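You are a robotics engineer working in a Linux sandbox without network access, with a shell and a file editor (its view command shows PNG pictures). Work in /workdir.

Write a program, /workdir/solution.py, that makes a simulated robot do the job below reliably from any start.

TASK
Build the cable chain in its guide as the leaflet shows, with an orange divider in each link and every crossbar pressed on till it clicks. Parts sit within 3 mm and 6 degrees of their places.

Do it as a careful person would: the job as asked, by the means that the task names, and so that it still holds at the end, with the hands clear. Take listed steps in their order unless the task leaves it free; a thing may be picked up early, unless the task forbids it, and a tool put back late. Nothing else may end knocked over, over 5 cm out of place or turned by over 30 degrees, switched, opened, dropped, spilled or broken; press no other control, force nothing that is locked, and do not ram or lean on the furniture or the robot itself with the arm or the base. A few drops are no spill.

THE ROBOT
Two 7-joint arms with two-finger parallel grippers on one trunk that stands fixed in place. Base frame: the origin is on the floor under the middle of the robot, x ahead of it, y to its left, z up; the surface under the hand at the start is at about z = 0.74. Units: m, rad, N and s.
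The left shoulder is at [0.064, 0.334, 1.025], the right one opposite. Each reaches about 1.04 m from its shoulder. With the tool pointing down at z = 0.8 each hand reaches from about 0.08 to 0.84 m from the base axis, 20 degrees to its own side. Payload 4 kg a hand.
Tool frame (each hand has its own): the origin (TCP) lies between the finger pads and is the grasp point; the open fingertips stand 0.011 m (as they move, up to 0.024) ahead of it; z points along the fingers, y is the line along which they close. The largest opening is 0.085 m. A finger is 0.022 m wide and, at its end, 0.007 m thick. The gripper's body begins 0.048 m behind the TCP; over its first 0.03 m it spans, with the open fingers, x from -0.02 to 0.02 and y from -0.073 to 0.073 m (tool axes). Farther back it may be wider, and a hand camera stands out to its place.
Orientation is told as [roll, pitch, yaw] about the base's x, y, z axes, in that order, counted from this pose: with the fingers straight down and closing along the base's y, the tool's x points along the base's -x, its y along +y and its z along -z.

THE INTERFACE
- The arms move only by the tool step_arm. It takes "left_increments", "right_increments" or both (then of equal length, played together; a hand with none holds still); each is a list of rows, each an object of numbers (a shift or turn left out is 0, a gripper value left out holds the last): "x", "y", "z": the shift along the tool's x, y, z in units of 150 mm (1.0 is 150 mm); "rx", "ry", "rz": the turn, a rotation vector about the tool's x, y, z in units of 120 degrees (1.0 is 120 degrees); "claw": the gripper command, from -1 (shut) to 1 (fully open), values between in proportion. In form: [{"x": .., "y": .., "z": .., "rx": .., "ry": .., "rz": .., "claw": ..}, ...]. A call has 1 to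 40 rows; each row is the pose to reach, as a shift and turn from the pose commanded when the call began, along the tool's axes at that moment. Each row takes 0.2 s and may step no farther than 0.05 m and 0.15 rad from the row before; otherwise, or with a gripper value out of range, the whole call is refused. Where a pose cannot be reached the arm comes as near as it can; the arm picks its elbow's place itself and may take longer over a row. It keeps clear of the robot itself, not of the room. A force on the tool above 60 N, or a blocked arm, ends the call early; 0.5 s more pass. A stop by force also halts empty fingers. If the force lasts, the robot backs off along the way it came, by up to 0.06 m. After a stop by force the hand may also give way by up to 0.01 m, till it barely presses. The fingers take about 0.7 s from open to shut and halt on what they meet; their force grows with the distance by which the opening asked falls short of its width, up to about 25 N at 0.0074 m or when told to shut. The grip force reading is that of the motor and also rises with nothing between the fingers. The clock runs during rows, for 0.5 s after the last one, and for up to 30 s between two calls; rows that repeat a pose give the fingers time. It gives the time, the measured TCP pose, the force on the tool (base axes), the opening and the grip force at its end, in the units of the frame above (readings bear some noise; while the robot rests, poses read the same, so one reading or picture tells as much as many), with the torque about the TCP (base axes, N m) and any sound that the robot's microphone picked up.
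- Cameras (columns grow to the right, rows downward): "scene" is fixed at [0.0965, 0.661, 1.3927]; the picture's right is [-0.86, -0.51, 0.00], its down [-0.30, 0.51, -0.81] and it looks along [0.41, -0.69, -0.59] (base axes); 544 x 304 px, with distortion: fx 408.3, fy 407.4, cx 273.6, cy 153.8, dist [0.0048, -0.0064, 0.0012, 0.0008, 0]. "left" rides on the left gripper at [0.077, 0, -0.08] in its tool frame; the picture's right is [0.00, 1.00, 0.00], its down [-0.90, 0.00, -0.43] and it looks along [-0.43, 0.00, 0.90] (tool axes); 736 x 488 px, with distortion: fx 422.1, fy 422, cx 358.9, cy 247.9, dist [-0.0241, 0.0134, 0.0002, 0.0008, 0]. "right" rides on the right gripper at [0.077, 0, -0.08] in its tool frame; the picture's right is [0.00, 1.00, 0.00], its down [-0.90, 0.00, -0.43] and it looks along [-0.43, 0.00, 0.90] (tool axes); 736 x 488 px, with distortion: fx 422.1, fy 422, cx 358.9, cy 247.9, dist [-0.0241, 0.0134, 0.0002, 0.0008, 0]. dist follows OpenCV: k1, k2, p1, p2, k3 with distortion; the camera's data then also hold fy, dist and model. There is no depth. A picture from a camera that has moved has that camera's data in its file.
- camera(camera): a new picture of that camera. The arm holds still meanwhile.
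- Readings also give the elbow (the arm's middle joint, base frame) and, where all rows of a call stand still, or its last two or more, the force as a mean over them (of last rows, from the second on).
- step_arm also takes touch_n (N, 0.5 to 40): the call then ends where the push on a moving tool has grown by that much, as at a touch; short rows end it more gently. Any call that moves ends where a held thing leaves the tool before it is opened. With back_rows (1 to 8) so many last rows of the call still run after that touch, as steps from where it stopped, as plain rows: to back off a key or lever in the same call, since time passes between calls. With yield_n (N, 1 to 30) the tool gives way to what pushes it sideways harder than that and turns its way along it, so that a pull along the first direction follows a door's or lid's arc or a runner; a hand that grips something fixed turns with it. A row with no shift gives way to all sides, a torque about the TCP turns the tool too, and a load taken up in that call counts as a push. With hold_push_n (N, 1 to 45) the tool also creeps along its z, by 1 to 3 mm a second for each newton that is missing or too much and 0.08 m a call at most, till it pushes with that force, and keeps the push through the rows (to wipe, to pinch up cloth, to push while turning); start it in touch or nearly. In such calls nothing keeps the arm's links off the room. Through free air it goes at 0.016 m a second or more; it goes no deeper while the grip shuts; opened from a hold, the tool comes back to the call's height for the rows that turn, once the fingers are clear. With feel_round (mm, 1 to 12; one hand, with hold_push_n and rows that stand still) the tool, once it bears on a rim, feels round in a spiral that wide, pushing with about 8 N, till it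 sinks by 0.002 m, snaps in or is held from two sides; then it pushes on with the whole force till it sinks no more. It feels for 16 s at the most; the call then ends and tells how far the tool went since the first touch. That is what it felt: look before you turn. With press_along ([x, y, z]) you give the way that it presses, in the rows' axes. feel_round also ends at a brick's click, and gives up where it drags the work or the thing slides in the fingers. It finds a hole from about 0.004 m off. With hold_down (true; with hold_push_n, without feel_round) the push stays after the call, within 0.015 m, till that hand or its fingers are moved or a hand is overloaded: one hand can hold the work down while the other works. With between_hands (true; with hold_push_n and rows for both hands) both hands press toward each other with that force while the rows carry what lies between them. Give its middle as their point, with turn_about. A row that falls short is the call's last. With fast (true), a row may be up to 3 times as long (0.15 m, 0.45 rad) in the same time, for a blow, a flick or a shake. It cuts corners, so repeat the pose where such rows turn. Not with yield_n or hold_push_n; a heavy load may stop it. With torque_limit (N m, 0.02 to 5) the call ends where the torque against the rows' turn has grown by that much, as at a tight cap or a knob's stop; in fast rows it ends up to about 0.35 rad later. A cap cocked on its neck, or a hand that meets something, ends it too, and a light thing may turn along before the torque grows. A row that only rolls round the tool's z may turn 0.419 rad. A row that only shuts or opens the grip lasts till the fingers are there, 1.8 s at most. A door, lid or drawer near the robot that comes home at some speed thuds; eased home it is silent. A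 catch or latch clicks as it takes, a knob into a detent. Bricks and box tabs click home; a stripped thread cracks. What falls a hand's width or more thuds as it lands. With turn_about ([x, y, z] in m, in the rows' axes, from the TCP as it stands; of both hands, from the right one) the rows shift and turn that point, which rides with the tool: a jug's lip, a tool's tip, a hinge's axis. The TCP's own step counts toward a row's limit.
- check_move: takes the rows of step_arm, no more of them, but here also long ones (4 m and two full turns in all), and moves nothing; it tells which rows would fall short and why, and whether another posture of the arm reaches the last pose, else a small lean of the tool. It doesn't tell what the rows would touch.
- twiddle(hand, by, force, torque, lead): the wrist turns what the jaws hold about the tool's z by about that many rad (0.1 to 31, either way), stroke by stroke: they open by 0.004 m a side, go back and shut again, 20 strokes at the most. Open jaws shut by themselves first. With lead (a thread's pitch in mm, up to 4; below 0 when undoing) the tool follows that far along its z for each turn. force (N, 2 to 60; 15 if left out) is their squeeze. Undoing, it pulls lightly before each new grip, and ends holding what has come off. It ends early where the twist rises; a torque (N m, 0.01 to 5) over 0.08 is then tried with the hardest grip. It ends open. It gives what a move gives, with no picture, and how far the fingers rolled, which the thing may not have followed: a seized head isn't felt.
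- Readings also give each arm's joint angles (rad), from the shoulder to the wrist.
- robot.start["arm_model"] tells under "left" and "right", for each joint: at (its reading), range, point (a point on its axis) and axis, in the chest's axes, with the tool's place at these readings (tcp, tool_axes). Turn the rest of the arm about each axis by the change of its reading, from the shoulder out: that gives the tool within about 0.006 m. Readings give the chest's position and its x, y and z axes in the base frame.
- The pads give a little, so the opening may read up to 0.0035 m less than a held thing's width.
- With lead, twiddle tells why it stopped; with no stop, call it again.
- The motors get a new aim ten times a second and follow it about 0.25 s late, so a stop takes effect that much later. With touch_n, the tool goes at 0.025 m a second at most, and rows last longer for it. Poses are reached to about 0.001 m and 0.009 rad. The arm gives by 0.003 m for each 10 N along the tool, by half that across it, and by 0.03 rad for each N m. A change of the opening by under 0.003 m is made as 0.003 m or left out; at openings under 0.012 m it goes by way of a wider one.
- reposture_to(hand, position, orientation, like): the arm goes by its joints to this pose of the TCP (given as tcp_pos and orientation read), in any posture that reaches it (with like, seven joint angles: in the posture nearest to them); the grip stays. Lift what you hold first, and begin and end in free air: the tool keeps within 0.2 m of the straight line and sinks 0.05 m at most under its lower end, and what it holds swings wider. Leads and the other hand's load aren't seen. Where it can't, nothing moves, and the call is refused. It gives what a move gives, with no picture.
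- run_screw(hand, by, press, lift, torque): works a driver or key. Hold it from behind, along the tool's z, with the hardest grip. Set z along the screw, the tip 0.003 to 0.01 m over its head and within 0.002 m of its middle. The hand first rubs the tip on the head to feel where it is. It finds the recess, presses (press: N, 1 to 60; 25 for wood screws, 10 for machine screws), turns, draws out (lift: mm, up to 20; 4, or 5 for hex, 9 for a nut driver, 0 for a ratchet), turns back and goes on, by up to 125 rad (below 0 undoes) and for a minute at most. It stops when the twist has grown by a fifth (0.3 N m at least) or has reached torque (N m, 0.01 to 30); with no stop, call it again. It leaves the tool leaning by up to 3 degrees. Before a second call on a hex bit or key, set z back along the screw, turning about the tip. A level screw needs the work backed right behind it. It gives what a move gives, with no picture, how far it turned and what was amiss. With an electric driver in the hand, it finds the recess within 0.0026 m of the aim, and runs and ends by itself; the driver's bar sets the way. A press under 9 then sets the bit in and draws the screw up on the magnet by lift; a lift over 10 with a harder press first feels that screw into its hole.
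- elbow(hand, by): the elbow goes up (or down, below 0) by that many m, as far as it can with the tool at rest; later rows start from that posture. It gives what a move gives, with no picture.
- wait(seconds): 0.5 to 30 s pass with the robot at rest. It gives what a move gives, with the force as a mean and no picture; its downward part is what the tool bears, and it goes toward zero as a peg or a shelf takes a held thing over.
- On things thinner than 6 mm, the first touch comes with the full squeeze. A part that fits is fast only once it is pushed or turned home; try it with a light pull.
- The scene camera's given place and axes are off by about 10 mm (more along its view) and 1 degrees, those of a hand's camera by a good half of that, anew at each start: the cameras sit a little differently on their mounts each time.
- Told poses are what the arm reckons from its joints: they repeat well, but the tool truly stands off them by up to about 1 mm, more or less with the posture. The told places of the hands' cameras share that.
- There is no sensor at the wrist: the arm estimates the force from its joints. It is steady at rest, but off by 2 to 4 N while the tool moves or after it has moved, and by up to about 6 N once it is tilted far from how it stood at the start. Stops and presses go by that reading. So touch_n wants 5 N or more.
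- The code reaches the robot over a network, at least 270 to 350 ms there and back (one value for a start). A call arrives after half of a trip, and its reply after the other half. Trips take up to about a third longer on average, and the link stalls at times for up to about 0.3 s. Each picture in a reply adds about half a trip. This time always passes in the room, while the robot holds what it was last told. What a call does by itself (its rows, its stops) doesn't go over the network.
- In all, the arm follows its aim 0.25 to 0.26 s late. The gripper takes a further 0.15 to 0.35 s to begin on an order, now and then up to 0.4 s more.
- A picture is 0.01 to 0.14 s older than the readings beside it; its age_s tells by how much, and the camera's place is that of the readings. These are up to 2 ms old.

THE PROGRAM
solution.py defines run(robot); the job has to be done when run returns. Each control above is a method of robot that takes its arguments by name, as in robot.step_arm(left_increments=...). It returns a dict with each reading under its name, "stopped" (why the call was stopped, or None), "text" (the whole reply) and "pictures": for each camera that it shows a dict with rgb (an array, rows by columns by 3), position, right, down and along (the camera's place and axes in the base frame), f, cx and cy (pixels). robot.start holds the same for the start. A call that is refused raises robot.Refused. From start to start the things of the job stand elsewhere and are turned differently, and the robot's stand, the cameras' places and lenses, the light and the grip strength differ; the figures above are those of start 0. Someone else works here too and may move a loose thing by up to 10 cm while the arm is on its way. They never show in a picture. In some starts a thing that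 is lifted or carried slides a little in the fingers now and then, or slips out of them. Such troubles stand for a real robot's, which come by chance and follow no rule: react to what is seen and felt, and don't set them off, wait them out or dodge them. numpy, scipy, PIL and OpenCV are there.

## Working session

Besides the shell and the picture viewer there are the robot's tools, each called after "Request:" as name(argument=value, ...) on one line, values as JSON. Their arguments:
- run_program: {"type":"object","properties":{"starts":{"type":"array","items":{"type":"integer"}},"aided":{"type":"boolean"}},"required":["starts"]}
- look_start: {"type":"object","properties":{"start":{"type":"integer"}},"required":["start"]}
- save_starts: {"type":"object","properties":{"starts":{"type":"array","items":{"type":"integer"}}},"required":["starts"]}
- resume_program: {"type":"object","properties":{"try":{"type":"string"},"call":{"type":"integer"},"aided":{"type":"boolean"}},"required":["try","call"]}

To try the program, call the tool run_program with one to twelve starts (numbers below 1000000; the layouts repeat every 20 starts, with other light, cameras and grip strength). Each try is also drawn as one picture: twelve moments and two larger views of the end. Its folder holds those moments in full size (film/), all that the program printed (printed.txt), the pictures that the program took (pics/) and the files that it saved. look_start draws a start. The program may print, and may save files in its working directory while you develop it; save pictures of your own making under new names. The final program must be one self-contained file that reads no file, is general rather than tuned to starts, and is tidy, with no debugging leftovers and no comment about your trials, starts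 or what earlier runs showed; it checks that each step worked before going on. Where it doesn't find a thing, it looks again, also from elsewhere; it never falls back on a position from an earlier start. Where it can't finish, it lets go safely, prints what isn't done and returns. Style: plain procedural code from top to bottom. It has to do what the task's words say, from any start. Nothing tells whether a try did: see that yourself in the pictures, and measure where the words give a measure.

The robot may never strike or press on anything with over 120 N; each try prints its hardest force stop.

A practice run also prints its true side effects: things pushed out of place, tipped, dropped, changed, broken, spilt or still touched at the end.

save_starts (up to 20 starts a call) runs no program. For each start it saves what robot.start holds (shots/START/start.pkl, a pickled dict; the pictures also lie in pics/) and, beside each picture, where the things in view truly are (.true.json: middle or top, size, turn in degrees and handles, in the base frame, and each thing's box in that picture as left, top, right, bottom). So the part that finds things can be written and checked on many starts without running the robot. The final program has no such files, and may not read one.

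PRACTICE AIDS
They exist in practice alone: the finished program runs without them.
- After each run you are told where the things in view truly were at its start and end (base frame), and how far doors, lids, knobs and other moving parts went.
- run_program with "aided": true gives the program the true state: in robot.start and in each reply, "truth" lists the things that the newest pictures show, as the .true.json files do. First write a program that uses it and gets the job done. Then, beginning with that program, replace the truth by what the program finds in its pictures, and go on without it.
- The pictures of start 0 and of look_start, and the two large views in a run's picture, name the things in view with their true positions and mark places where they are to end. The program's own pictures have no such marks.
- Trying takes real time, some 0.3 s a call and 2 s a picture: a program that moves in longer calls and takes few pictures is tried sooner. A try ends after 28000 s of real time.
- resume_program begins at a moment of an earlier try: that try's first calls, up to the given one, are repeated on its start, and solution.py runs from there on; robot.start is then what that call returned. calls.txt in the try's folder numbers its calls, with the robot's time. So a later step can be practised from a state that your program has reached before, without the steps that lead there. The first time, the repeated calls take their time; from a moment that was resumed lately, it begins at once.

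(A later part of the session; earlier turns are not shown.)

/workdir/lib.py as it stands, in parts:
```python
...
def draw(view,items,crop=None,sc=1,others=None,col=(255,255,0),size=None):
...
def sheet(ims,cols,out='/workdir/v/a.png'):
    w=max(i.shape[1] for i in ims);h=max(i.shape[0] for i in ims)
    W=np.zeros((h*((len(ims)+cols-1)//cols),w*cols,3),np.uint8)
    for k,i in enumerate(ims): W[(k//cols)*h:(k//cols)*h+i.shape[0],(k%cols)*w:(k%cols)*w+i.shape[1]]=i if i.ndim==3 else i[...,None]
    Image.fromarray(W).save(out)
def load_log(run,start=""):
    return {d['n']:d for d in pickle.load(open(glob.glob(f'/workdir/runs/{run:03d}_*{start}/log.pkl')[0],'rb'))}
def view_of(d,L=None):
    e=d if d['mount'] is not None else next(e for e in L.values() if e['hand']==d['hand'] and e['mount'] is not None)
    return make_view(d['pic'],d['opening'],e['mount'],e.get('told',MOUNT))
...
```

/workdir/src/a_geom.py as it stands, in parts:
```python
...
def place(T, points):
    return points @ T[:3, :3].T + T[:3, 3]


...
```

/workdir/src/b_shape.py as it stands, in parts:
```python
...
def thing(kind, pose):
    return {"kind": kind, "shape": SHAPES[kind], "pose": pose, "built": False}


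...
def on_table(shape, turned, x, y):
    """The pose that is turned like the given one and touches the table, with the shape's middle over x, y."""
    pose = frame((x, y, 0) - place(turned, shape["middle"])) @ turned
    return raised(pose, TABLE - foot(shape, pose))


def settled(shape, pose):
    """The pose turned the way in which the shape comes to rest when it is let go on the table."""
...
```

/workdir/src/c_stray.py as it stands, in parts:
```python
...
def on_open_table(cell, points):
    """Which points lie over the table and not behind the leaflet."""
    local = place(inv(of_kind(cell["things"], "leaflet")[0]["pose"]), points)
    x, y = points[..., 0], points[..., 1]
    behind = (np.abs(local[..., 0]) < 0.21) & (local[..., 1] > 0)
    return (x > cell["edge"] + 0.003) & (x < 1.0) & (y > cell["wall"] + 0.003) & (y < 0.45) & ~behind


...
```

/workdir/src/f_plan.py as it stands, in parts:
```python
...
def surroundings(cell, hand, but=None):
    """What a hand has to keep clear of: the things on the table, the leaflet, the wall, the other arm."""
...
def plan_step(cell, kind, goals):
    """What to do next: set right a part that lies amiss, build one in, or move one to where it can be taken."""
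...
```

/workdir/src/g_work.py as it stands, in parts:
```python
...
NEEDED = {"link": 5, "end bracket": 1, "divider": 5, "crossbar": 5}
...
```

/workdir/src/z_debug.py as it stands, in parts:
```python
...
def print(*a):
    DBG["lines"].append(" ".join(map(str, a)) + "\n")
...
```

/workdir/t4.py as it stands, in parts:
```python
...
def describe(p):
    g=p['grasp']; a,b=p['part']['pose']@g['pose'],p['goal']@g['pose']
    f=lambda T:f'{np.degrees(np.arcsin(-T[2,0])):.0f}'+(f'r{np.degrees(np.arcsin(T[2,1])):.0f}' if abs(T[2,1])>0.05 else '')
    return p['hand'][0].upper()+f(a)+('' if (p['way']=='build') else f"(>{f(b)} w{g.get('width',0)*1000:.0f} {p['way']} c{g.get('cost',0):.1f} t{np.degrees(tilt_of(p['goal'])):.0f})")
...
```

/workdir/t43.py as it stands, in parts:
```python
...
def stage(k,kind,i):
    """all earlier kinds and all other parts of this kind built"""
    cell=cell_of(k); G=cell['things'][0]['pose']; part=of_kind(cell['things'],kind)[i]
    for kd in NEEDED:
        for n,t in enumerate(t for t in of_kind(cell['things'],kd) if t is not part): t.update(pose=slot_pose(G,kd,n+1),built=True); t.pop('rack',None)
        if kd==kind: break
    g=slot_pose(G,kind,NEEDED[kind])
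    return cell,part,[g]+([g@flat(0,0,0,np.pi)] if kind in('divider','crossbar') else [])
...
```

Request:
run_program(starts=[163,168,172,175], aided=true)

```text
start 163: the program ran to its end; ended at 2270 s after 754 calls; force stops 0; side effects: none; picture: runs/034_start163/film.png
truly, at the start (base frame, m): chain link middle [0.562, 0.287, 0.757], turned -180.0 degrees; divider middle [0.398, -0.283, 0.763], turned -101.0 degrees; chain link middle [0.584, 0.043, 0.757], turned 95.0 degrees; divider middle [0.439, -0.292, 0.763], turned -101.0 degrees; chain link middle [0.403, 0.109, 0.757], turned 178.0 degrees; divider middle [0.48, -0.3, 0.763], turned -101.0 degrees; chain link middle [0.378, 0.016, 0.757], turned 5.0 degrees; divider middle [0.521, -0.308, 0.763], turned -101.0 degrees; chain link middle [0.398, -0.407, 0.757], turned -88.0 degrees; divider middle [0.562, -0.317, 0.763], turned -101.0 degrees; end bracket middle [0.394, 0.24, 0.757], turned -161.0 degrees; crossbar middle [0.29, -0.394, 0.747], turned 105.0 degrees; crossbar middle [0.659, -0.352, 0.747], turned 155.0 degrees; crossbar middle [0.423, -0.072, 0.747], turned -156.0 degrees; crossbar middle [0.314, -0.106, 0.747], turned 66.0 degrees; crossbar middle [0.565, -0.402, 0.747], turned 82.0 degrees
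truly, at the end (base frame, m): chain link middle [0.503, 0.112, 0.761], turned -90.0 degrees; divider middle [0.398, -0.283, 0.763], turned -101.0 degrees; chain link middle [0.504, -0.001, 0.761], turned -90.0 degrees; divider middle [0.439, -0.292, 0.763], turned -101.0 degrees; chain link middle [0.504, 0.056, 0.761], turned -90.0 degrees; divider middle [0.48, -0.3, 0.763], turned -101.0 degrees; chain link middle [0.504, -0.057, 0.761], turned -90.0 degrees; divider middle [0.521, -0.308, 0.763], turned -101.0 degrees; chain link middle [0.503, -0.113, 0.761], turned -90.0 degrees; divider middle [0.562, -0.317, 0.763], turned -101.0 degrees; end bracket middle [0.478, -0.073, 0.795], turned -106.0 degrees; crossbar middle [0.29, -0.394, 0.747], turned 105.0 degrees; crossbar middle [0.659, -0.352, 0.747], turned 155.0 degrees; crossbar middle [0.423, -0.07, 0.747], turned -155.0 degrees; crossbar middle [0.314, -0.106, 0.747], turned 66.0 degrees; crossbar middle [0.565, -0.402, 0.747], turned 82.0 degrees
link 1: TEST DROP at row 15/17 [0.5  0.12]
link 2: TEST DROP at row 14/17 [0.47 0.06]
link 3: TEST DROP at row 28/30 [0.5 0. ]
not found: link
link 4: TEST DROP at row 14/17 [ 0.47 -0.05]
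link 5: TEST DROP at row 8/11 [ 0.47 -0.11]
end bracket 1: TEST DROP at row 9/11 [ 0.5  -0.15]
not found: end bracket
not found: end bracket
not found: end bracket
Stopped: no end bracket can be reached.
Not done: end bracket 1, divider 1, divider 2, divider 3, divider 4, divider 5, crossbar 1, crossbar 2, crossbar 3, crossbar 4, crossbar 5

start 168: the program ran to its end; ended at 1789 s after 623 calls; force stops 0; side effects: none; picture: runs/034_start168/film.png
truly, at the start (base frame, m): chain link middle [0.507, 0.196, 0.757], turned 56.0 degrees; divider middle [0.493, -0.322, 0.763], turned -90.0 degrees; chain link middle [0.536, 0.04, 0.757], turned 3.0 degrees; divider middle [0.535, -0.322, 0.763], turned -90.0 degrees; chain link middle [0.5, -0.052, 0.757], turned -174.0 degrees; divider middle [0.577, -0.322, 0.763], turned -90.0 degrees; chain link middle [0.509, -0.154, 0.757], turned -175.0 degrees; divider middle [0.619, -0.323, 0.763], turned -90.0 degrees; chain link middle [0.557, -0.256, 0.757], turned 179.0 degrees; divider middle [0.661, -0.323, 0.763], turned -90.0 degrees; end bracket middle [0.621, 0.212, 0.757], turned -122.0 degrees; crossbar middle [0.672, -0.386, 0.747], turned -126.0 degrees; crossbar middle [0.824, -0.361, 0.747], turned 130.0 degrees; crossbar middle [0.429, -0.336, 0.747], turned -21.0 degrees; crossbar middle [0.571, -0.401, 0.747], turned -178.0 degrees; crossbar middle [0.762, -0.316, 0.747], turned -162.0 degrees
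truly, at the end (base frame, m): chain link middle [0.653, 0.062, 0.761], turned -90.0 degrees; divider middle [0.493, -0.322, 0.763], turned -90.0 degrees; chain link middle [0.653, -0.05, 0.761], turned -90.0 degrees; chain link middle [0.653, -0.106, 0.761], turned -90.0 degrees; chain link middle [0.654, -0.162, 0.761], turned -90.0 degrees; end bracket middle [0.63, -0.098, 0.783], turned 180.0 degrees; crossbar middle [0.429, -0.336, 0.747], turned -21.0 degrees; divider rest middle [0.577, -0.322, 0.748], turned -90.0 degrees; walnut sample middle [0.648, 0.39, 0.748], turned 3.0 degrees
truly, parts that move: brown mailer right inner wall turns from 90 (shut) to 0 (open) degrees: 0 at the start, 0 to 0 on the way, 0 at the end; brown mailer right front ear turns from 90 (shut) to 0 (open) degrees: -0 at the start, -0 to -0 on the way, -0 at the end; brown mailer right wall top turns from 90 (shut) to 0 (open) degrees: 0 at the start, 0 to 0 on the way, 0 at the end; brown mailer right outer wall turns from 90 (shut) to 0 (open) degrees: -0 at the start, -0 to -0 on the way, -0 at the end
link 1: TEST DROP at row 22/24 [0.65 0.07]
link 2: TEST DROP at row 14/17 [0.62 0.01]
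link 3: the right arm was stopped: stopped in row 4 (right hand): the held thing left the tool; the commanded pose is now the measured one
link 4: TEST DROP at row 13/16 [ 0.62 -0.1 ]
link 5: TEST DROP at row 14/17 [ 0.62 -0.16]
end bracket 1: TEST DROP at row 16/18 [ 0.65 -0.21]
not found: end bracket
not found: end bracket
not found: end bracket
Stopped: no end bracket can be reached.
Not done: end bracket 1, divider 1, divider 2, divider 3, divider 4, divider 5, crossbar 1, crossbar 2, crossbar 3, crossbar 4, crossbar 5

start 172: the program ran to its end; ended at 2090 s after 755 calls; force stops 0; side effects: none; picture: runs/034_start172/film.png
truly, at the start (base frame, m): chain link middle [0.442, 0.212, 0.757], turned -23.0 degrees; divider middle [0.454, -0.28, 0.763], turned -90.0 degrees; chain link middle [0.415, 0.068, 0.757], turned 8.0 degrees; divider middle [0.496, -0.28, 0.763], turned -90.0 degrees; chain link middle [0.486, -0.025, 0.757], turned -171.0 degrees; divider middle [0.538, -0.28, 0.763], turned -90.0 degrees; chain link middle [0.458, -0.11, 0.757], turned 5.0 degrees; divider middle [0.58, -0.28, 0.763], turned -90.0 degrees; chain link middle [0.422, -0.207, 0.757], turned -173.0 degrees; divider middle [0.622, -0.28, 0.763], turned -90.0 degrees; end bracket middle [0.57, 0.278, 0.757], turned -116.0 degrees; crossbar middle [0.59, -0.354, 0.747], turned 150.0 degrees; crossbar middle [0.423, -0.383, 0.747], turned -161.0 degrees; crossbar middle [0.791, -0.349, 0.747], turned -89.0 degrees; crossbar middle [0.698, -0.25, 0.747], turned 157.0 degrees; crossbar middle [0.5, -0.405, 0.747], turned 151.0 degrees
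truly, at the end (base frame, m): chain link middle [0.603, 0.112, 0.761], turned -90.0 degrees; divider middle [0.604, -0.028, 0.763], turned -90.0 degrees; chain link middle [0.604, 0.056, 0.761], turned -90.0 degrees; divider middle [0.604, 0.084, 0.763], turned -90.0 degrees; chain link middle [0.604, 0.0, 0.761], turned -90.0 degrees; divider middle [0.604, 0.028, 0.763], turned -90.0 degrees; chain link middle [0.604, -0.056, 0.761], turned -90.0 degrees; divider middle [0.604, -0.14, 0.763], turned -90.0 degrees; chain link middle [0.604, -0.112, 0.761], turned -90.0 degrees; divider middle [0.604, -0.084, 0.763], turned -90.0 degrees; end bracket middle [0.603, -0.162, 0.761], turned -90.0 degrees; crossbar middle [0.604, 0.028, 0.776], turned 90.0 degrees; crossbar middle [0.604, -0.028, 0.776], turned -90.0 degrees; crossbar middle [0.532, -0.139, 0.749], turned -114.0 degrees; crossbar middle [0.604, 0.084, 0.776], turned -90.0 degrees; crossbar middle [0.604, -0.084, 0.776], turned 90.0 degrees
nk 1: TEST DROP at row 12/14 [0.6  0.12]
link 2: the left arm was stopped: stopped in row 8 (left hand): the held thing left the tool; the commanded pose is now the measured one
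link 3: the left arm was stopped: stopped in row 6 (left hand): the held thing left the tool; the commanded pose is now the measured one
link 3: TEST DROP at row 13/15 [0.6 0. ]
link 4: TEST DROP at row 14/17 [ 0.57 -0.05]
link 5: TEST DROP at row 13/16 [ 0.57 -0.11]
end bracket 1: TEST DROP at row 14/16 [ 0.6  -0.15]
crossbar 5: the right arm was stopped: stopped in row 10 (right hand): the held thing left the tool; the commanded pose is now the measured one
Stopped: no crossbar can be reached.
Not done: crossbar 5

start 175: the program ran to its end; ended at 3968 s after 1383 calls; force stops 0; side effects: none; picture: runs/034_start175/film.png
truly, at the start (base frame, m): chain link middle [0.43, 0.183, 0.757], turned -157.0 degrees; divider middle [0.451, -0.319, 0.763], turned -91.0 degrees; chain link middle [0.414, 0.081, 0.757], turned -173.0 degrees; divider middle [0.493, -0.319, 0.763], turned -91.0 degrees; chain link middle [0.48, -0.022, 0.757], turned -170.0 degrees; divider middle [0.535, -0.32, 0.763], turned -91.0 degrees; chain link middle [0.479, -0.124, 0.757], turned 6.0 degrees; divider middle [0.577, -0.32, 0.763], turned -91.0 degrees; chain link middle [0.438, -0.225, 0.757], turned -168.0 degrees; divider middle [0.619, -0.321, 0.763], turned -91.0 degrees; end bracket middle [0.494, 0.337, 0.757], turned 46.0 degrees; crossbar middle [0.673, -0.255, 0.747], turned 105.0 degrees; crossbar middle [0.491, -0.42, 0.747], turned -136.0 degrees; crossbar middle [0.604, -0.396, 0.747], turned 104.0 degrees; crossbar middle [0.396, -0.403, 0.747], turned -100.0 degrees; crossbar middle [0.676, -0.141, 0.747], turned -78.0 degrees
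truly, at the end (base frame, m): chain link middle [0.603, 0.112, 0.761], turned -90.0 degrees; divider middle [0.604, -0.141, 0.763], turned 90.0 degrees; chain link middle [0.604, 0.056, 0.761], turned -90.0 degrees; divider middle [0.604, 0.084, 0.763], turned -90.0 degrees; chain link middle [0.604, -0.001, 0.761], turned -90.0 degrees; divider middle [0.604, 0.028, 0.763], turned -90.0 degrees; chain link middle [0.604, -0.057, 0.761], turned -90.0 degrees; divider middle [0.604, -0.029, 0.763], turned -90.0 degrees; chain link middle [0.604, -0.113, 0.761], turned -90.0 degrees; divider middle [0.604, -0.084, 0.763], turned -90.0 degrees; end bracket middle [0.604, -0.163, 0.761], turned -90.0 degrees; crossbar middle [0.603, 0.084, 0.776], turned 90.0 degrees; crossbar middle [0.604, -0.085, 0.776], turned 90.0 degrees; crossbar middle [0.604, 0.028, 0.776], turned 90.0 degrees; crossbar middle [0.604, -0.029, 0.776], turned -90.0 degrees; crossbar middle [0.604, -0.141, 0.776], turned -90.0 degrees
truly, parts that move: brown mailer right inner wall turns from 90 (shut) to 0 (open) degrees: 0 at the start, 0 to 0 on the way, 0 at the end; brown mailer right wall top turns from 90 (shut) to 0 (open) degrees: 0 at the start, 0 to 0 on the way, 0 at the end
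the commanded pose is now the measured one
divider 5: the right arm was stopped: stopped in row 16 (right hand): the held thing left the tool; the commanded pose is now the measured one
divider 5: the left arm was stopped: stopped in row 7 (left hand): the held thing left the tool; the commanded pose is now the measured one
crossbar 5: the right arm was stopped: stopped in row 9 (right hand): the held thing left the tool; the commanded pose is now the measured one
The chain is built.
inspect l0.48/189 l0.40/168 l0.49/165 l0.45/164 l0.36/137 e0.73/136 d0.43/14 d0.53/15 d0.51/12 d0.56/13 c0.58/62 c0.63/90 c0.59/92 c0.62/62 d0.00/0 c0.71/84
The last look does not show one divider in its place.
```

```bash
cd /workdir; tail -16 runs/034_start172/full.txt | cut -c1-170; for s in 163 168; do echo --- $s; sed -n '/end bracket 1: TEST/,$p' runs/034_start$s/full.txt | cut -c1-150 | head -30; done; cat > t47.py <<'E'
from lib import *
ims=[]
for st,back in ((172,(0,1)),(163,(0,)),(168,(0,))):
    L=load_log(34,st); N=max(L)
    for b in back:
        pass
L=load_log(34,172); N=max(L)
ims=[draw(view_of(L[n],L),[thing(x[1],x[2]) for x in L[N]['notes']],size=736) for n in (N,N-1)]
for st in (163,168):
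    L=load_log(34,st); 
    n=[n for n in L if L[n]['hand']=='right' and L[n]['opening']>0.08][-2]
    ims.append(L[n]['pic']['rgb'][::-1,::-1])
sheet(ims,2)
E
python t47.py
```

```text
   feel 22 short 30.3 off [-0.27  0.21] F [-2.0, -0.1, 1.4] stop snap
== t1899 crossbar at [ 0.79 -0.35] right lean -15 move w18 tilt 0>0 lean>-15 to [0.46 0.  ]
  #165 spot True [-0.17  0.32 -0.14] 0.9
   feel 8 short -0.3 off [0.02 0.28] F [-1.0, 0.7, 0.0]  
   grip 0.0181
   feel 7 short 3.1 off [ 0.11 -0.6 ] F [-1.1, 0.5, 1.3] stop 
== t1931 crossbar at [0.46 0.  ] right lean 0 build
  #166 spot True [-0.08  0.22 -0.37] 0.76
   feel 8 short -0.1 off [ 0.24 -0.14] F [-0.6, 1.7, 1.6]  
crossbar 5: the right arm was stopped: stopped in row 10 (right hand): the held thing left the tool; the commanded pose is now the measured one
stock ends at 177 missing ['crossbar'] wall -0.485
  #177 anyhow crossbar 11v 0.54 [0.532, -0.139, 0.749] tilt 84 true off [ 0.45 -0.24 -0.34] tilt 90
  #177 anyhow crossbar 11v 0.23 [0.602, -0.179, 0.757] tilt 58 true off [ 70.34 -40.1    7.73] tilt 90
  #181 anyhow crossbar 4v 0.69 [0.532, -0.14, 0.749] tilt 84 true off [ 0.31 -0.62 -0.34] tilt 90
Stopped: no crossbar can be reached.
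Not done: crossbar 5
--- 163
end bracket 1: TEST DROP at row 9/11 [ 0.5  -0.15]
stock ends at 190 missing ['end bracket'] wall -0.488
  #190 anyhow end bracket 11v 0.27 [0.473, -0.092, 0.778] tilt 88 true off [ -5.08 -19.   -17.07] tilt 0
  #190 anyhow end bracket 11v 0.25 [0.943, -0.318, 0.762] tilt 170 true off [ 465.14 -244.56  -32.97] tilt 0
  #190 anyhow end bracket 11v 0.30 [0.515, 0.429, 0.763] tilt 171 true off [ 36.79 501.71 -32.3 ] tilt 0
  #190 anyhow end bracket 11v 0.29 [0.378, 0.433, 0.759] tilt 170 true off [-100.15  505.9   -35.61] tilt 0
  #194 anyhow end bracket 4v 0.16 [0.473, -0.093, 0.781] tilt 89 true off [ -5.2  -20.3  -14.26] tilt 0
not found: end bracket
stock ends at 205 missing ['end bracket'] wall -0.488
  #205 anyhow end bracket 11v 0.35 [0.944, 0.278, 0.759] tilt 165 true off [466.33 350.96 -36.33] tilt 0
  #205 anyhow end bracket 11v 0.25 [0.473, -0.094, 0.779] tilt 85 true off [ -5.14 -21.41 -16.27] tilt 0
  #205 anyhow end bracket 11v 0.21 [0.942, -0.451, 0.761] tilt 170 true off [ 463.74 -378.08  -33.73] tilt 0
  #205 anyhow end bracket 11v 0.45 [0.378, 0.445, 0.758] tilt 166 true off [-99.65 517.6  -36.93] tilt 0
  #205 anyhow end bracket 11v 0.26 [0.511, 0.416, 0.774] tilt 166 true off [ 33.34 488.91 -20.95] tilt 0
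not found: end bracket
stock ends at 220 missing ['end bracket'] wall -0.485
  #220 anyhow end bracket 11v 0.23 [0.908, -0.438, 0.784] tilt 91 true off [ 430.19 -364.57  -10.5 ] tilt 0
  #220 anyhow end bracket 11v 0.28 [0.484, 0.421, 0.771] tilt 133 true off [  6.02 494.19 -23.78] tilt 0
  #220 anyhow end bracket 11v 0.40 [0.937, -0.31, 0.761] tilt 167 true off [ 459.34 -237.2   -34.3 ] tilt 0
not found: end bracket
Stopped: no end bracket can be reached.
Not done: end bracket 1, divider 1, divider 2, divider 3, divider 4, divider 5, crossbar 1, crossbar 2, crossbar 3, crossbar 4, crossbar 5
--- 168
end bracket 1: TEST DROP at row 16/18 [ 0.65 -0.21]
stock ends at 150 missing ['end bracket'] wall -0.535
  #150 anyhow end bracket 11v 0.24 [0.904, 0.426, 0.78] tilt 134 true off [274.16 524.29  -2.6 ] tilt 91
not found: end bracket
stock ends at 161 missing ['end bracket'] wall -0.535
  #161 anyhow end bracket 11v 0.28 [0.89, 0.479, 0.762] tilt 172 true off [260.18 577.41 -20.91] tilt 91
  #161 anyhow end bracket 11v 0.29 [0.525, 0.401, 0.754] tilt 168 true off [-105.22  498.88  -28.64] tilt 91
  #163 anyhow end bracket 2v 0.15 [0.911, 0.461, 0.787] tilt 75 true off [280.68 559.42   4.36] tilt 91
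not found: end bracket
stock ends at 174 missing ['end bracket'] wall -0.535
  #174 anyhow end bracket 11v 0.65 [0.871, 0.219, 0.765] tilt 162 true off [240.96 316.59 -17.63] tilt 91
  #174 anyhow end bracket 11v 0.16 [0.903, 0.429, 0.773] tilt 144 true off [273.14 527.2  -10.15] tilt 91
  #176 anyhow end bracket 2v 0.46 [0.848, 0.197, 0.76] tilt 14 true off [218.41 294.58 -23.24] tilt 91
not found: end bracket
Stopped: no end bracket can be reached.
Not done: end bracket 1, divider 1, divider 2, divider 3, divider 4, divider 5, crossbar 1, crossbar 2, crossbar 3, crossbar 4, crossbar 5
```

View /workdir/v/a.png

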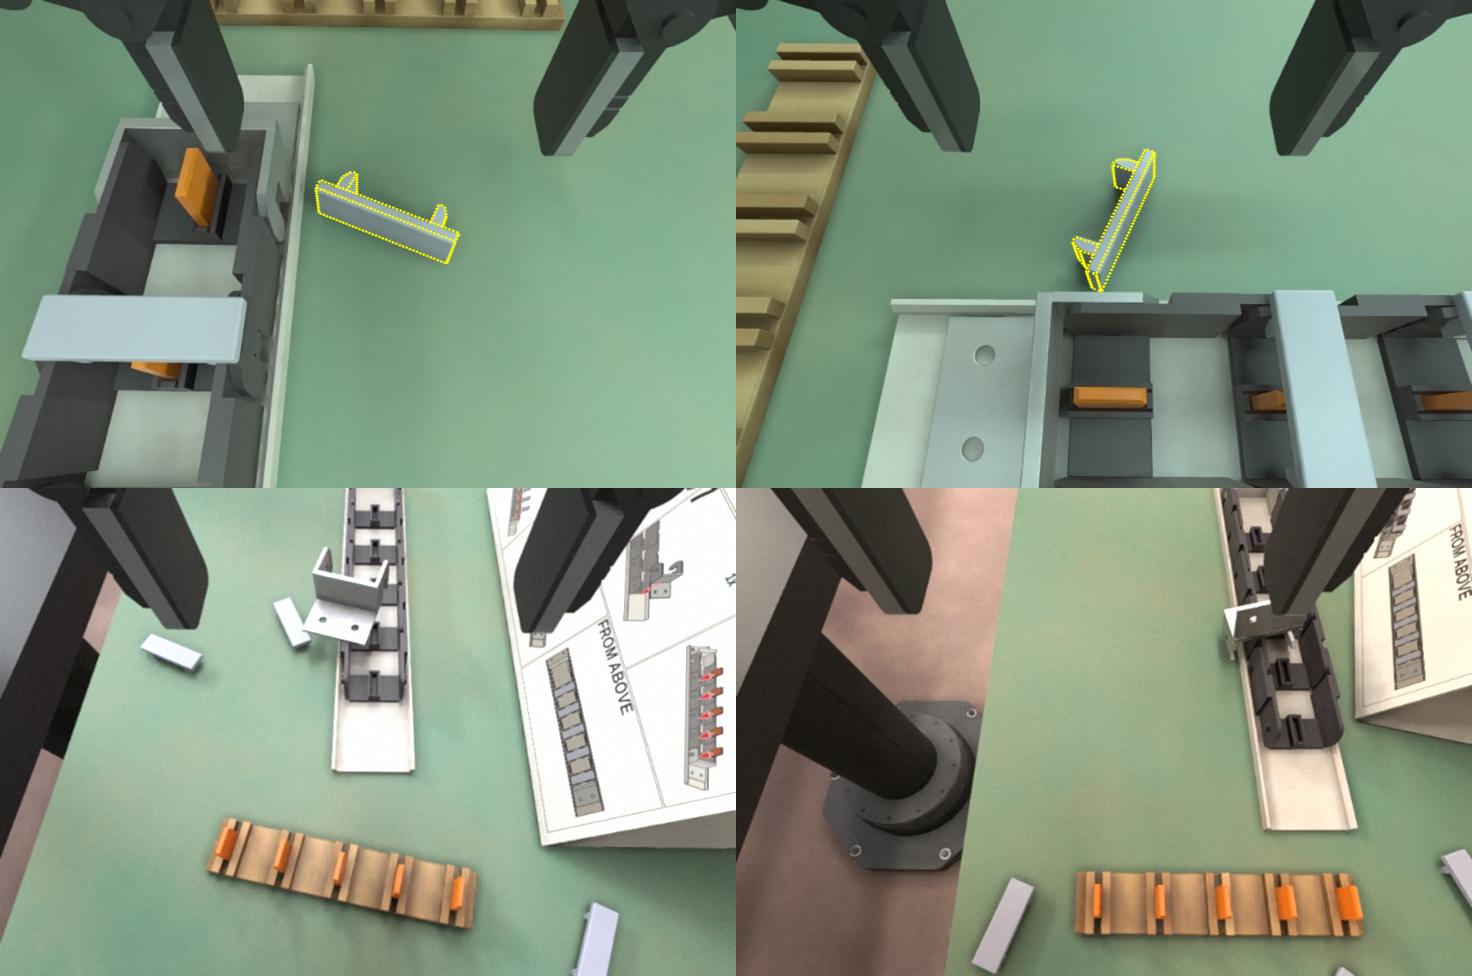

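```bash
cd /workdir && cat > t48.py <<'E'
from t43 import *
tag=sys.argv[1]; seeds=range(int(sys.argv[2]),int(sys.argv[3]))
for seed in seeds:
    rng=np.random.default_rng(seed); k=seed%20
    kind=['crossbar','divider','link','end bracket','crossbar','divider'][(seed//20)%6]
    cell,part,goals=stage(k,kind,int(rng.integers(NEEDED[kind]))); part.pop('rack',None); G=cell['things'][0]['pose']
    room=surroundings(cell,'left',but=part); tree=cKDTree(room['low'])
    T=np.eye(4); T[:3,:3]=Rotation.random(random_state=seed).as_matrix(); T=settled(part['shape'],T)
    for tr in range(2000):
        x,y=rng.uniform(cell['edge']+0.03,G[0,3]+0.08),rng.uniform(-0.42,0.2)
        part['pose']=on_table(part['shape'],T,x,y); sk=place(part['pose'],part['shape']['skin'])
        d=room['plan'].query(sk[:,:2])[0].min()
        if on_open_table(cell,sk).all() and 0.0025<d<0.012 and room['tree'].query(sk)[0].min()>0.004: break
    near=min((t for t in cell['things'] if t is not part),key=lambda t:cKDTree(place(t['pose'],t['shape']['skin'])[:,:2]).query(sk[:,:2])[0].min())['kind']
    desc=f"{seed} {kind} {x:.3f} {y:.3f} gx{G[0,3]:.2f} up{part['pose'][2,:3].round(1)} by {near} {d*1000:.0f}"; t0=time.time(); out=''
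    for tr in range(6):
        p=plan_step(cell,kind,goals)
        if not p: out+=' NONE'; break
        out+=' '+p['part']['kind'][0]+':'+describe(p)+('' if cell['berth']==1 else '!tight')
        q=p['part']; q['pose']=on_table(q['shape'],settled(q['shape'],p['goal']),*place(p['goal'],q['shape']['middle'])[:2])
        if p['way']=='build': break
    else: out+=' LOOP'
    print(desc,f'{time.time()-t0:.0f}s',out,flush=True)
E
export OMP_NUM_THREADS=1 OPENBLAS_NUM_THREADS=1
(python t48.py a 0 120 > v/d1.txt 2>&1 &) ; (python t48.py b 120 240 > v/d2.txt 2>&1 &); sleep 560; cat v/d1.txt v/d2.txt | wc -l; cat v/d1.txt v/d2.txt | grep "NONE\|LOOP\|tight\|drag\|Error" | cut -c1-170
```

```text
19
6 crossbar 0.566 -0.390 gx0.55 up[1.  0.  0.1] by rack 8 4s  NONE
123 crossbar 0.416 -0.341 gx0.50 up[ 1.  -0.   0.1] by rack 10 5s  NONE
```

```bash
pgrep -af t48.py; cd /workdir; cat v/d1.txt v/d2.txt | tail -60; wc -l src/*.py; cat mk.sh; cat /tmp/ed.py
```

```text
0 crossbar 0.392 -0.336 gx0.50 up[-0. -0.  1.] by rack 7 1s  c:R-7
1 crossbar 0.612 -0.337 gx0.70 up[-0.  0. -1.] by rack 9 76s  c:R45(>-55 w58 turn c2.4 t80) c:L47(>-37 w58 turn c1.8 t0) c:R-0
2 crossbar 0.529 0.133 gx0.60 up[-0.  0.  1.] by guide 10 2s  c:L-0(>-0 w18 move c0.1 t0) c:R-0
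3 crossbar 0.453 0.037 gx0.50 up[-0. -0.  1.] by guide 5 1s  c:R-0
4 crossbar 0.709 -0.310 gx0.65 up[-0.  0.  1.] by rack 4 0s  c:R-0
5 crossbar 0.519 -0.328 gx0.65 up[-0.  0.  1.] by rack 4 2s  c:R0(>0 w18 move c0.1 t0) c:R-0
6 crossbar 0.566 -0.390 gx0.55 up[1.  0.  0.1] by rack 8 4s  NONE
7 crossbar 0.652 -0.363 gx0.65 up[ 0.  0. -1.] by rack 12 28s  c:R45(>-35 w58 turn c1.6 t100) c:L-39(>45 w58 turn c1.8 t0) c:R0
8 crossbar 0.521 -0.360 gx0.65 up[0. 0. 1.] by rack 3 1s  c:R-0
9 crossbar 0.656 0.113 gx0.60 up[0. 0. 1.] by guide 10 0s  c:L-7
10 crossbar 0.367 -0.335 gx0.55 up[-1.  -0.   0.1] by rack 11 306s  c:R-2(>-2 w58 move c0.0 t84) c:L39(>-45 w58 turn c1.8 t0) c:R-0
11 crossbar 0.445 -0.268 gx0.55 up[ 0. -0.  1.] by rack 10 2s  c:R0(>0 w18 move c0.1 t0) c:R-0
12 crossbar 0.661 -0.260 gx0.60 up[-1.   0.   0.1] by rack 11 66s  c:R9(>-61 w58 turn c1.8 t14) c:R0
13 crossbar 0.678 -0.242 gx0.60 up[ 0.  0. -1.] by rack 4 68s  c:R22(>-58 w58 turn c1.8 t100) c:L39(>-45 w58 turn c1.8 t0) c:R0
14 crossbar 0.649 0.043 gx0.70 up[-0.  0. -1.] by guide 7 14s  c:L45(>-55 w58 turn c2.4 t80) c:R39(>-45 w58 turn c1.8 t0) c:R-7
120 crossbar 0.447 -0.083 gx0.50 up[-1.   0.   0.1] by guide 11 491s  c:R-6(>-6 w58 move c0.3 t84) c:R-32(>38 w58 turn c1.3 t14) c:R-0
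121 crossbar 0.637 0.085 gx0.70 up[0. 0. 1.] by guide 3 1s  c:L0(>0 w18 move c0.1 t0) c:R-0
122 crossbar 0.550 -0.206 gx0.60 up[-1.  -0.   0.1] by guide 3 56s  c:R24(>-60 w58 turn c2.0 t0) c:R-0
123 crossbar 0.416 -0.341 gx0.50 up[ 1.  -0.   0.1] by rack 10 5s  NONE
124 crossbar 0.576 -0.008 gx0.65 up[ 0. -0.  1.] by guide 12 2s  c:R-0(>-0 w18 move c0.1 t0) c:R0
125 crossbar 0.708 -0.317 gx0.65 up[ 1.  -0.   0.1] by rack 4 2s  NONE
  115 src/a_geom.py
  165 src/b_shape.py
  372 src/c_see.py
  142 src/c_stray.py
   71 src/d_arm.py
   76 src/e_move.py
  377 src/f_plan.py
  479 src/g_work.py
  112 src/z_debug.py
 1909 total
#!/bin/bash
cd /workdir
if [ "$1" = final ]; then cat src/[a-y]*.py > solution.py; else cat src/[a-z]*.py > solution.py; fi
python -c "import ast;ast.parse(open('solution.py').read())" && wc -l solution.py
def sub(f,a,b):
    s=open('/workdir/src/'+f).read()
    assert s.count(a)==1,(f,a,s.count(a))
    open('/workdir/src/'+f,'w').write(s.replace(a,b))
def cut(f,a,b,new):
    s=open('/workdir/src/'+f).read()
    i=s.index(a); j=s.index(b,i+1) if b else len(s)
    open('/workdir/src/'+f,'w').write(s[:i]+new+s[j:])
```

```bash
cd /workdir; cat src/a_geom.py src/b_shape.py
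```

```text
"""Builds the cable chain: five links, the end bracket, five dividers, five crossbars.

Poses are 4x4 matrices. Shapes are written in millimetres, all else is in metres.
"""
from itertools import product

import cv2
import numpy as np
from scipy import fft
from scipy.spatial import ConvexHull, cKDTree
from scipy.spatial.transform import Rotation

inv = np.linalg.inv
norm = np.linalg.norm
HANDS = ("left", "right")
TABLE = 0.740
WIDEST = 0.085
TOOL_DOWN = np.diag([-1.0, 1.0, -1.0, 1.0])
MOUNT = np.array([[0, -0.903, -0.4296, 0.077], [1, 0, 0, 0], [0, -0.4296, 0.903, -0.0804], [0, 0, 0, 1]])
EDGE = 0.03
CORNERS = np.array(list(product((0, 1), (2, 3), (4, 5))))
CELL = 0.0025
MAP_X, MAP_Y = (0.2, 1.099), (-0.65, 0.469)
LAYERS = (0.002, 0.013, 0.035, 0.265)
ON_TABLE = [0.01, 0.01, 1e-4, 2e-4, 2e-4, 0.1]


# ---------------------------------------------------------------- poses

def frame(shift=(0, 0, 0), turn=(0, 0, 0)):
    T = np.eye(4)
    T[:3, :3] = cv2.Rodrigues(np.array(turn, float))[0]
    T[:3, 3] = shift
    return T


def flat(x, y, z, yaw):
    return frame((x, y, z), (0, 0, yaw))


def tool_at(x, y, z, yaw=0.0, lean=0.0):
    """Tool pose; yaw is where the camera looks, lean swings the fingers that way."""
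    return flat(x, y, z, yaw) @ frame(turn=(0, -lean, 0)) @ TOOL_DOWN


def raised(T, by):
    return frame((0, 0, by)) @ T


def at_height(T, z):
    return raised(T, z - T[2, 3])


def turn_of(R):
    return Rotation.from_matrix(R[:3, :3]).as_rotvec()


def tilt_of(T):
    return np.arccos(np.clip(T[2, 2], -1, 1))


def wrap(angle):
    return (angle + np.pi) % (2 * np.pi) - np.pi


def place(T, points):
    return points @ T[:3, :3].T + T[:3, 3]


def adjoint(T):
    """The matrix that carries a small shift and turn from the frame T into the frame that T is told in."""
    return np.block([[T[:3, :3], np.cross(T[:3, 3], T[:3, :3].T).T], [np.zeros((3, 3)), T[:3, :3]]])


def apart(A, B):
    """Distance and angle between two poses."""
    return norm(A[:3, 3] - B[:3, 3]), norm(turn_of(A[:3, :3].T @ B[:3, :3]))


def mean_pose(poses):
    return frame(np.mean(poses, axis=0)[:3, 3], Rotation.from_matrix(np.array(poses)[:, :3, :3]).mean().as_rotvec())


def between(A, B, step, turn):
    """Poses from A (left out) to B in steps no longer than given."""
    distance, angle = apart(A, B)
    count = max(1, int(np.ceil(max(distance / step, angle / turn))))
    w = turn_of(A[:3, :3].T @ B[:3, :3])
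    poses = []
    for s in np.arange(1, count + 1) / count:
        T = A @ frame(turn=w * s)
        T[:3, 3] = A[:3, 3] + (B[:3, 3] - A[:3, 3]) * s
        poses.append(T)
    return poses


def heading(T):
    """Yaw of a tool pose, told by its closing axis."""
    return np.arctan2(-T[0, 1], T[1, 1])


def swing(A, B, long_way=False):
    """Tool poses from A (left out) to B that turn about the vertical the short or the long way round."""
    yaw = wrap(heading(B) - heading(A))
    if long_way:
        yaw -= np.copysign(2 * np.pi, yaw)
    rest = turn_of((flat(0, 0, 0, yaw) @ A)[:3, :3].T @ B[:3, :3])
    shift = B[:3, 3] - A[:3, 3]
    count = int(max(norm(shift) / 0.04, (abs(yaw) + norm(rest)) / 0.14)) + 1
    poses = []
    for s in np.arange(1, count + 1) / count:
        T = flat(0, 0, 0, yaw * s) @ A @ frame(turn=rest * s)
        T[:3, 3] = A[:3, 3] + shift * s
        poses.append(T)
    return poses


# ---------------------------------------------------------------- shapes

def box(x0, x1, y0, y1, z0, z1):
    return [(x, y, z) for x in (x0, x1) for y in (y0, y1) for z in (z0, z1)]


def plate(profile, y0, y1):
    return [(x, y, z) for x, z in profile for y in (y0, y1)]


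def rail(profile, x0, x1):
    return [(x, y, z) for y, z in profile for x in (x0, x1)]


def pairs(*solids):
    return [s for solid in solids for s in (solid, [(x, -y, z) for x, y, z in solid])]


def hook_plates(slot, back):
    """Both side plates with a slot open downward at x = slot, reaching back to x = back."""
    a, b = slot - 4.2, slot + 4.2
    nose = [(a, 5), (a - 3.2, 0), (a - 6, 0), (a - 10.5, 7), (a - 11.8, 17), (a - 10.5, 27),
            (a - 5.1, 33.4), (a, 33.4)]
    body = [(b, 5), (b + 3, 0), (back, 0), (back, 33.4), (b, 33.4)]
    return pairs(plate(nose, 26, 29), box(a, b, 26, 29, 21, 33.4), plate(body, 26, 29))


def pin_plates(pin, back, z):
    """Both inner plates with their pins at x = pin, standing at height z."""
    side = [(back, 0), (pin + 10.3, 0), (pin + 14, 5), (pin + 16, 17), (pin + 14, 29),
            (pin + 10.3, 34), (back, 34)]
    stud = [(pin + 3.5 * np.cos(a), 17 + 3.5 * np.sin(a)) for a in np.arange(16) * np.pi / 8]
    solids = pairs(plate(side, 22.5, 25.5), plate(stud, 25.5, 28.5))
    return [[(x, y, h + z) for x, y, h in solid] for solid in solids]


def faces_of(solids):
    return [np.unique(ConvexHull(np.array(s) / 1000).equations.round(7), axis=0) for s in solids]


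def make_shape(solids, step=0.002):
    """Faces, points along the sharp edges and points over the surface of a union of convex solids."""
    faces, points, ways, skin = faces_of(solids), [], [], []
    for solid in solids:
        corners = np.array(solid) / 1000
        hull = ConvexHull(corners)
        for i, triangle in enumerate(hull.simplices):
            for k, other in enumerate(hull.neighbors[i]):
                if other > i and hull.equations[i, :3] @ hull.equations[other, :3] < 0.9:
                    a, b = corners[np.delete(triangle, k)]
                    count = int(norm(b - a) / step)
                    points += [a + (b - a) * (n + 0.5) / count for n in range(count)]
                    ways += [(b - a) / norm(b - a)] * count
            a, b, c = corners[triangle]
            count = int(max(norm(b - a), norm(c - a)) / step) + 1
            u, v = np.mgrid[:count + 1, :count + 1].reshape(2, -1, 1) / count
            skin.append((a + u * (b - a) + v * (c - a))[(u + v).ravel() < 1.001])
    points, ways, skin = np.array(points), np.array(ways), np.vstack(skin)
    across = np.cross(ways, [0.31, 0.57, 0.76])
    across /= norm(across, axis=1)[:, None]
    angles = (np.arange(36) * np.pi / 18 + 0.01)[:, None, None]
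    ring = points + 1e-4 * (np.cos(angles) * across + np.sin(angles) * np.cross(ways, across))
    filled = np.any([(ring @ F[:, :3].T + F[:, 3]).max(-1) < 1e-6 for F in faces], axis=0).mean(0)
    once = np.sort(np.unique((points / 3e-4).round(), axis=0, return_index=True)[1])
    sharp = once[(filled[once] < 0.44) | ((filled[once] > 0.6) & (filled[once] < 0.9))]
    skin = skin[np.unique((skin / (1.5 * step)).round(), axis=0, return_index=True)[1]]
    corners = np.vstack(solids) / 1000
    return {"faces": faces, "points": points[sharp], "ways": ways[sharp], "skin": skin, "step": step,
            "solids": [np.array(solid) / 1000 for solid in solids], "hull": corners[ConvexHull(corners).vertices],
            "middle": skin.mean(0), "low": corners.min(0), "high": corners.max(0),
            "radius": norm(corners, axis=1).max()}


def line_shape(lines, step=0.001):
    """A shape that is known only by some edges."""
    points, ways = [], []
    for a, b in np.array(lines) / 1000:
        count = int(norm(b - a) / step)
        points += [a + (b - a) * (n + 0.5) / count for n in range(count)]
        ways += [(b - a) / norm(b - a)] * count
    return {"points": np.array(points), "ways": np.array(ways), "step": step}


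PAD_LINES = [[(-10.97, 42.73, -22), (-10.98, 42.77, 5)], [(-7, 42.7, 10.44), (6, 42.7, 10.45)],
             [(10.98, 44.22, -25), (10.94, 44.27, 5)], [(10.97, 49.36, -25), (10.93, 49.39, 5)],
             [(10.8, 44.5, 7.45), (10.8, 48.6, 7.45)], [(11.15, 45, -27.17), (11.15, 48.7, -27.17)]]
DIVIDER = [(-8.5, 0), (8.5, 0), (10, 1.5), (10, 28.5), (8.5, 30), (-8.5, 30), (-10, 28.5), (-10, 1.5)]
SHAPES = {
    "link": make_shape(
        pin_plates(28, -10.2, 0) + hook_plates(-28, -10.2)
        + pairs(box(-10.2, 9.9, 25.5, 29, 0, 34),
                rail([(2.4, 3.8), (5.3, 3.8), (5.3, 12), (3.45, 12), (2.4, 10)], 14.4, 41.5))
        + [box(14.4, 41.5, -22.5, 22.5, 0, 3.8), box(14.4, 16.9, -2.4, 2.4, 3.8, 12),
           box(39, 41.5, -2.4, 2.4, 3.8, 12)]),
    "end bracket": make_shape(
        hook_plates(-22, -4) + [box(-4, 1, -29, 29, 0, 34), box(1, 38, -29, 29, 0, 3)]),
    "divider": make_shape([plate(DIVIDER, -2, 2)], 0.001),
    "divider ends": dict(make_shape([plate(DIVIDER, -2, 2)], 0.001), **line_shape(
        4 * [[(x, -1.01, z), (x, 1.01, z)] for x, z in DIVIDER if z in (1.5, 30)]
        + pairs([(10, 2, 1.5), (10, 2, 7.5)], [(-10, 2, 1.5), (-10, 2, 7.5)]))),
    "crossbar": make_shape(
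        [box(-9, 9, -29, 29, 10, 14)]
        + pairs(rail([(17.7, 0), (20, 0), (22.2, 4), (22.2, 10), (17.7, 10)], -8, 8)), 0.0015),
    "guide": make_shape(
        pin_plates(0, -18.5, 4) + pairs(rail([(30, 4), (34, 4), (34, 11), (32, 11), (30, 7.5)], -50, 360))
        + [box(-28, -18.5, -29, 29, 4, 38), box(-50, 360, -34, 34, 0, 4)]),
    "rack": make_shape(
        [box(-20, 20, -100, 100, 0, 8)]
        + [box(-20, 20, 42 * k + y, 42 * k + y + 5.7, 8, 16) for k in range(-2, 3) for y in (-8.5, 2.8)]),
    "pads": dict(line_shape(pairs(*PAD_LINES)), faces=[], radius=0.06),
    "leaflet": make_shape([rail([(0, 0), (0.9, 0), (148.9, 265), (148, 265)], -210, 210)], 0.006),
}


def thing(kind, pose):
    return {"kind": kind, "shape": SHAPES[kind], "pose": pose, "built": False}


def of_kind(things, kind):
    return [item for item in things if item["kind"] == kind]


def middle_of(item):
    return place(item["pose"], item["shape"]["middle"])


def foot(shape, pose):
    """Height of the shape's lowest point."""
    return place(pose, shape["hull"])[:, 2].min()


def on_table(shape, turned, x, y):
    """The pose that is turned like the given one and touches the table, with the shape's middle over x, y."""
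    pose = frame((x, y, 0) - place(turned, shape["middle"])) @ turned
    return raised(pose, TABLE - foot(shape, pose))


def settled(shape, pose):
    """The pose turned the way in which the shape comes to rest when it is let go on the table."""
    ways = np.array([(0, 0, 0)] + [(np.cos(a), np.sin(a), 0) for a in np.radians(np.arange(360))])
    for step in (0.02, 0.005, 0.001):
        ups = Rotation.from_rotvec(step * ways).as_matrix()[:, 2]
        while best := (ups @ pose[:3, :3] @ (shape["hull"] - shape["middle"]).T).min(1).argmax():
            pose = frame(turn=step * ways[best]) @ pose
    return pose


def tip_ahead(opening):
    """How far the fingertips stand ahead of the TCP."""
    return np.sqrt(0.057 ** 2 - (opening / 2 - 0.0058) ** 2) - 0.0333 + 0.0002


def gripper_boxes(opening):
    """Boxes round the gripper in the tool frame, pads first, as rows of x0 x1 y0 y1 z0 z1."""
    w, tip = 500 * opening, 1000 * tip_ahead(opening)
    finger = [(-11, 11, w, w + 6.5, tip - 37.5, tip), (-7.5, 7.5, w + 6.5, w + 12, tip - 37.5, tip - 6),
              (-15, 15, w - 8, w + 31, -50, tip - 37.5)]
    sides = [b for x0, x1, y0, y1, z0, z1 in finger
             for b in ((x0, x1, y0, y1, z0, z1), (x0, x1, -y1, -y0, z0, z1))]
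    half = max(w + 31, 68)
    body = [(-14, 14, -half, half, -86, -45), (-20, 20, -42, 42, -95, -45), (-36, 36, -36, 36, -200, -88),
            (-56, 95, -18, 18, -122, -76), (36, 76, -44, 44, -162, -130)]
    return np.array(sides + body) / 1000
```

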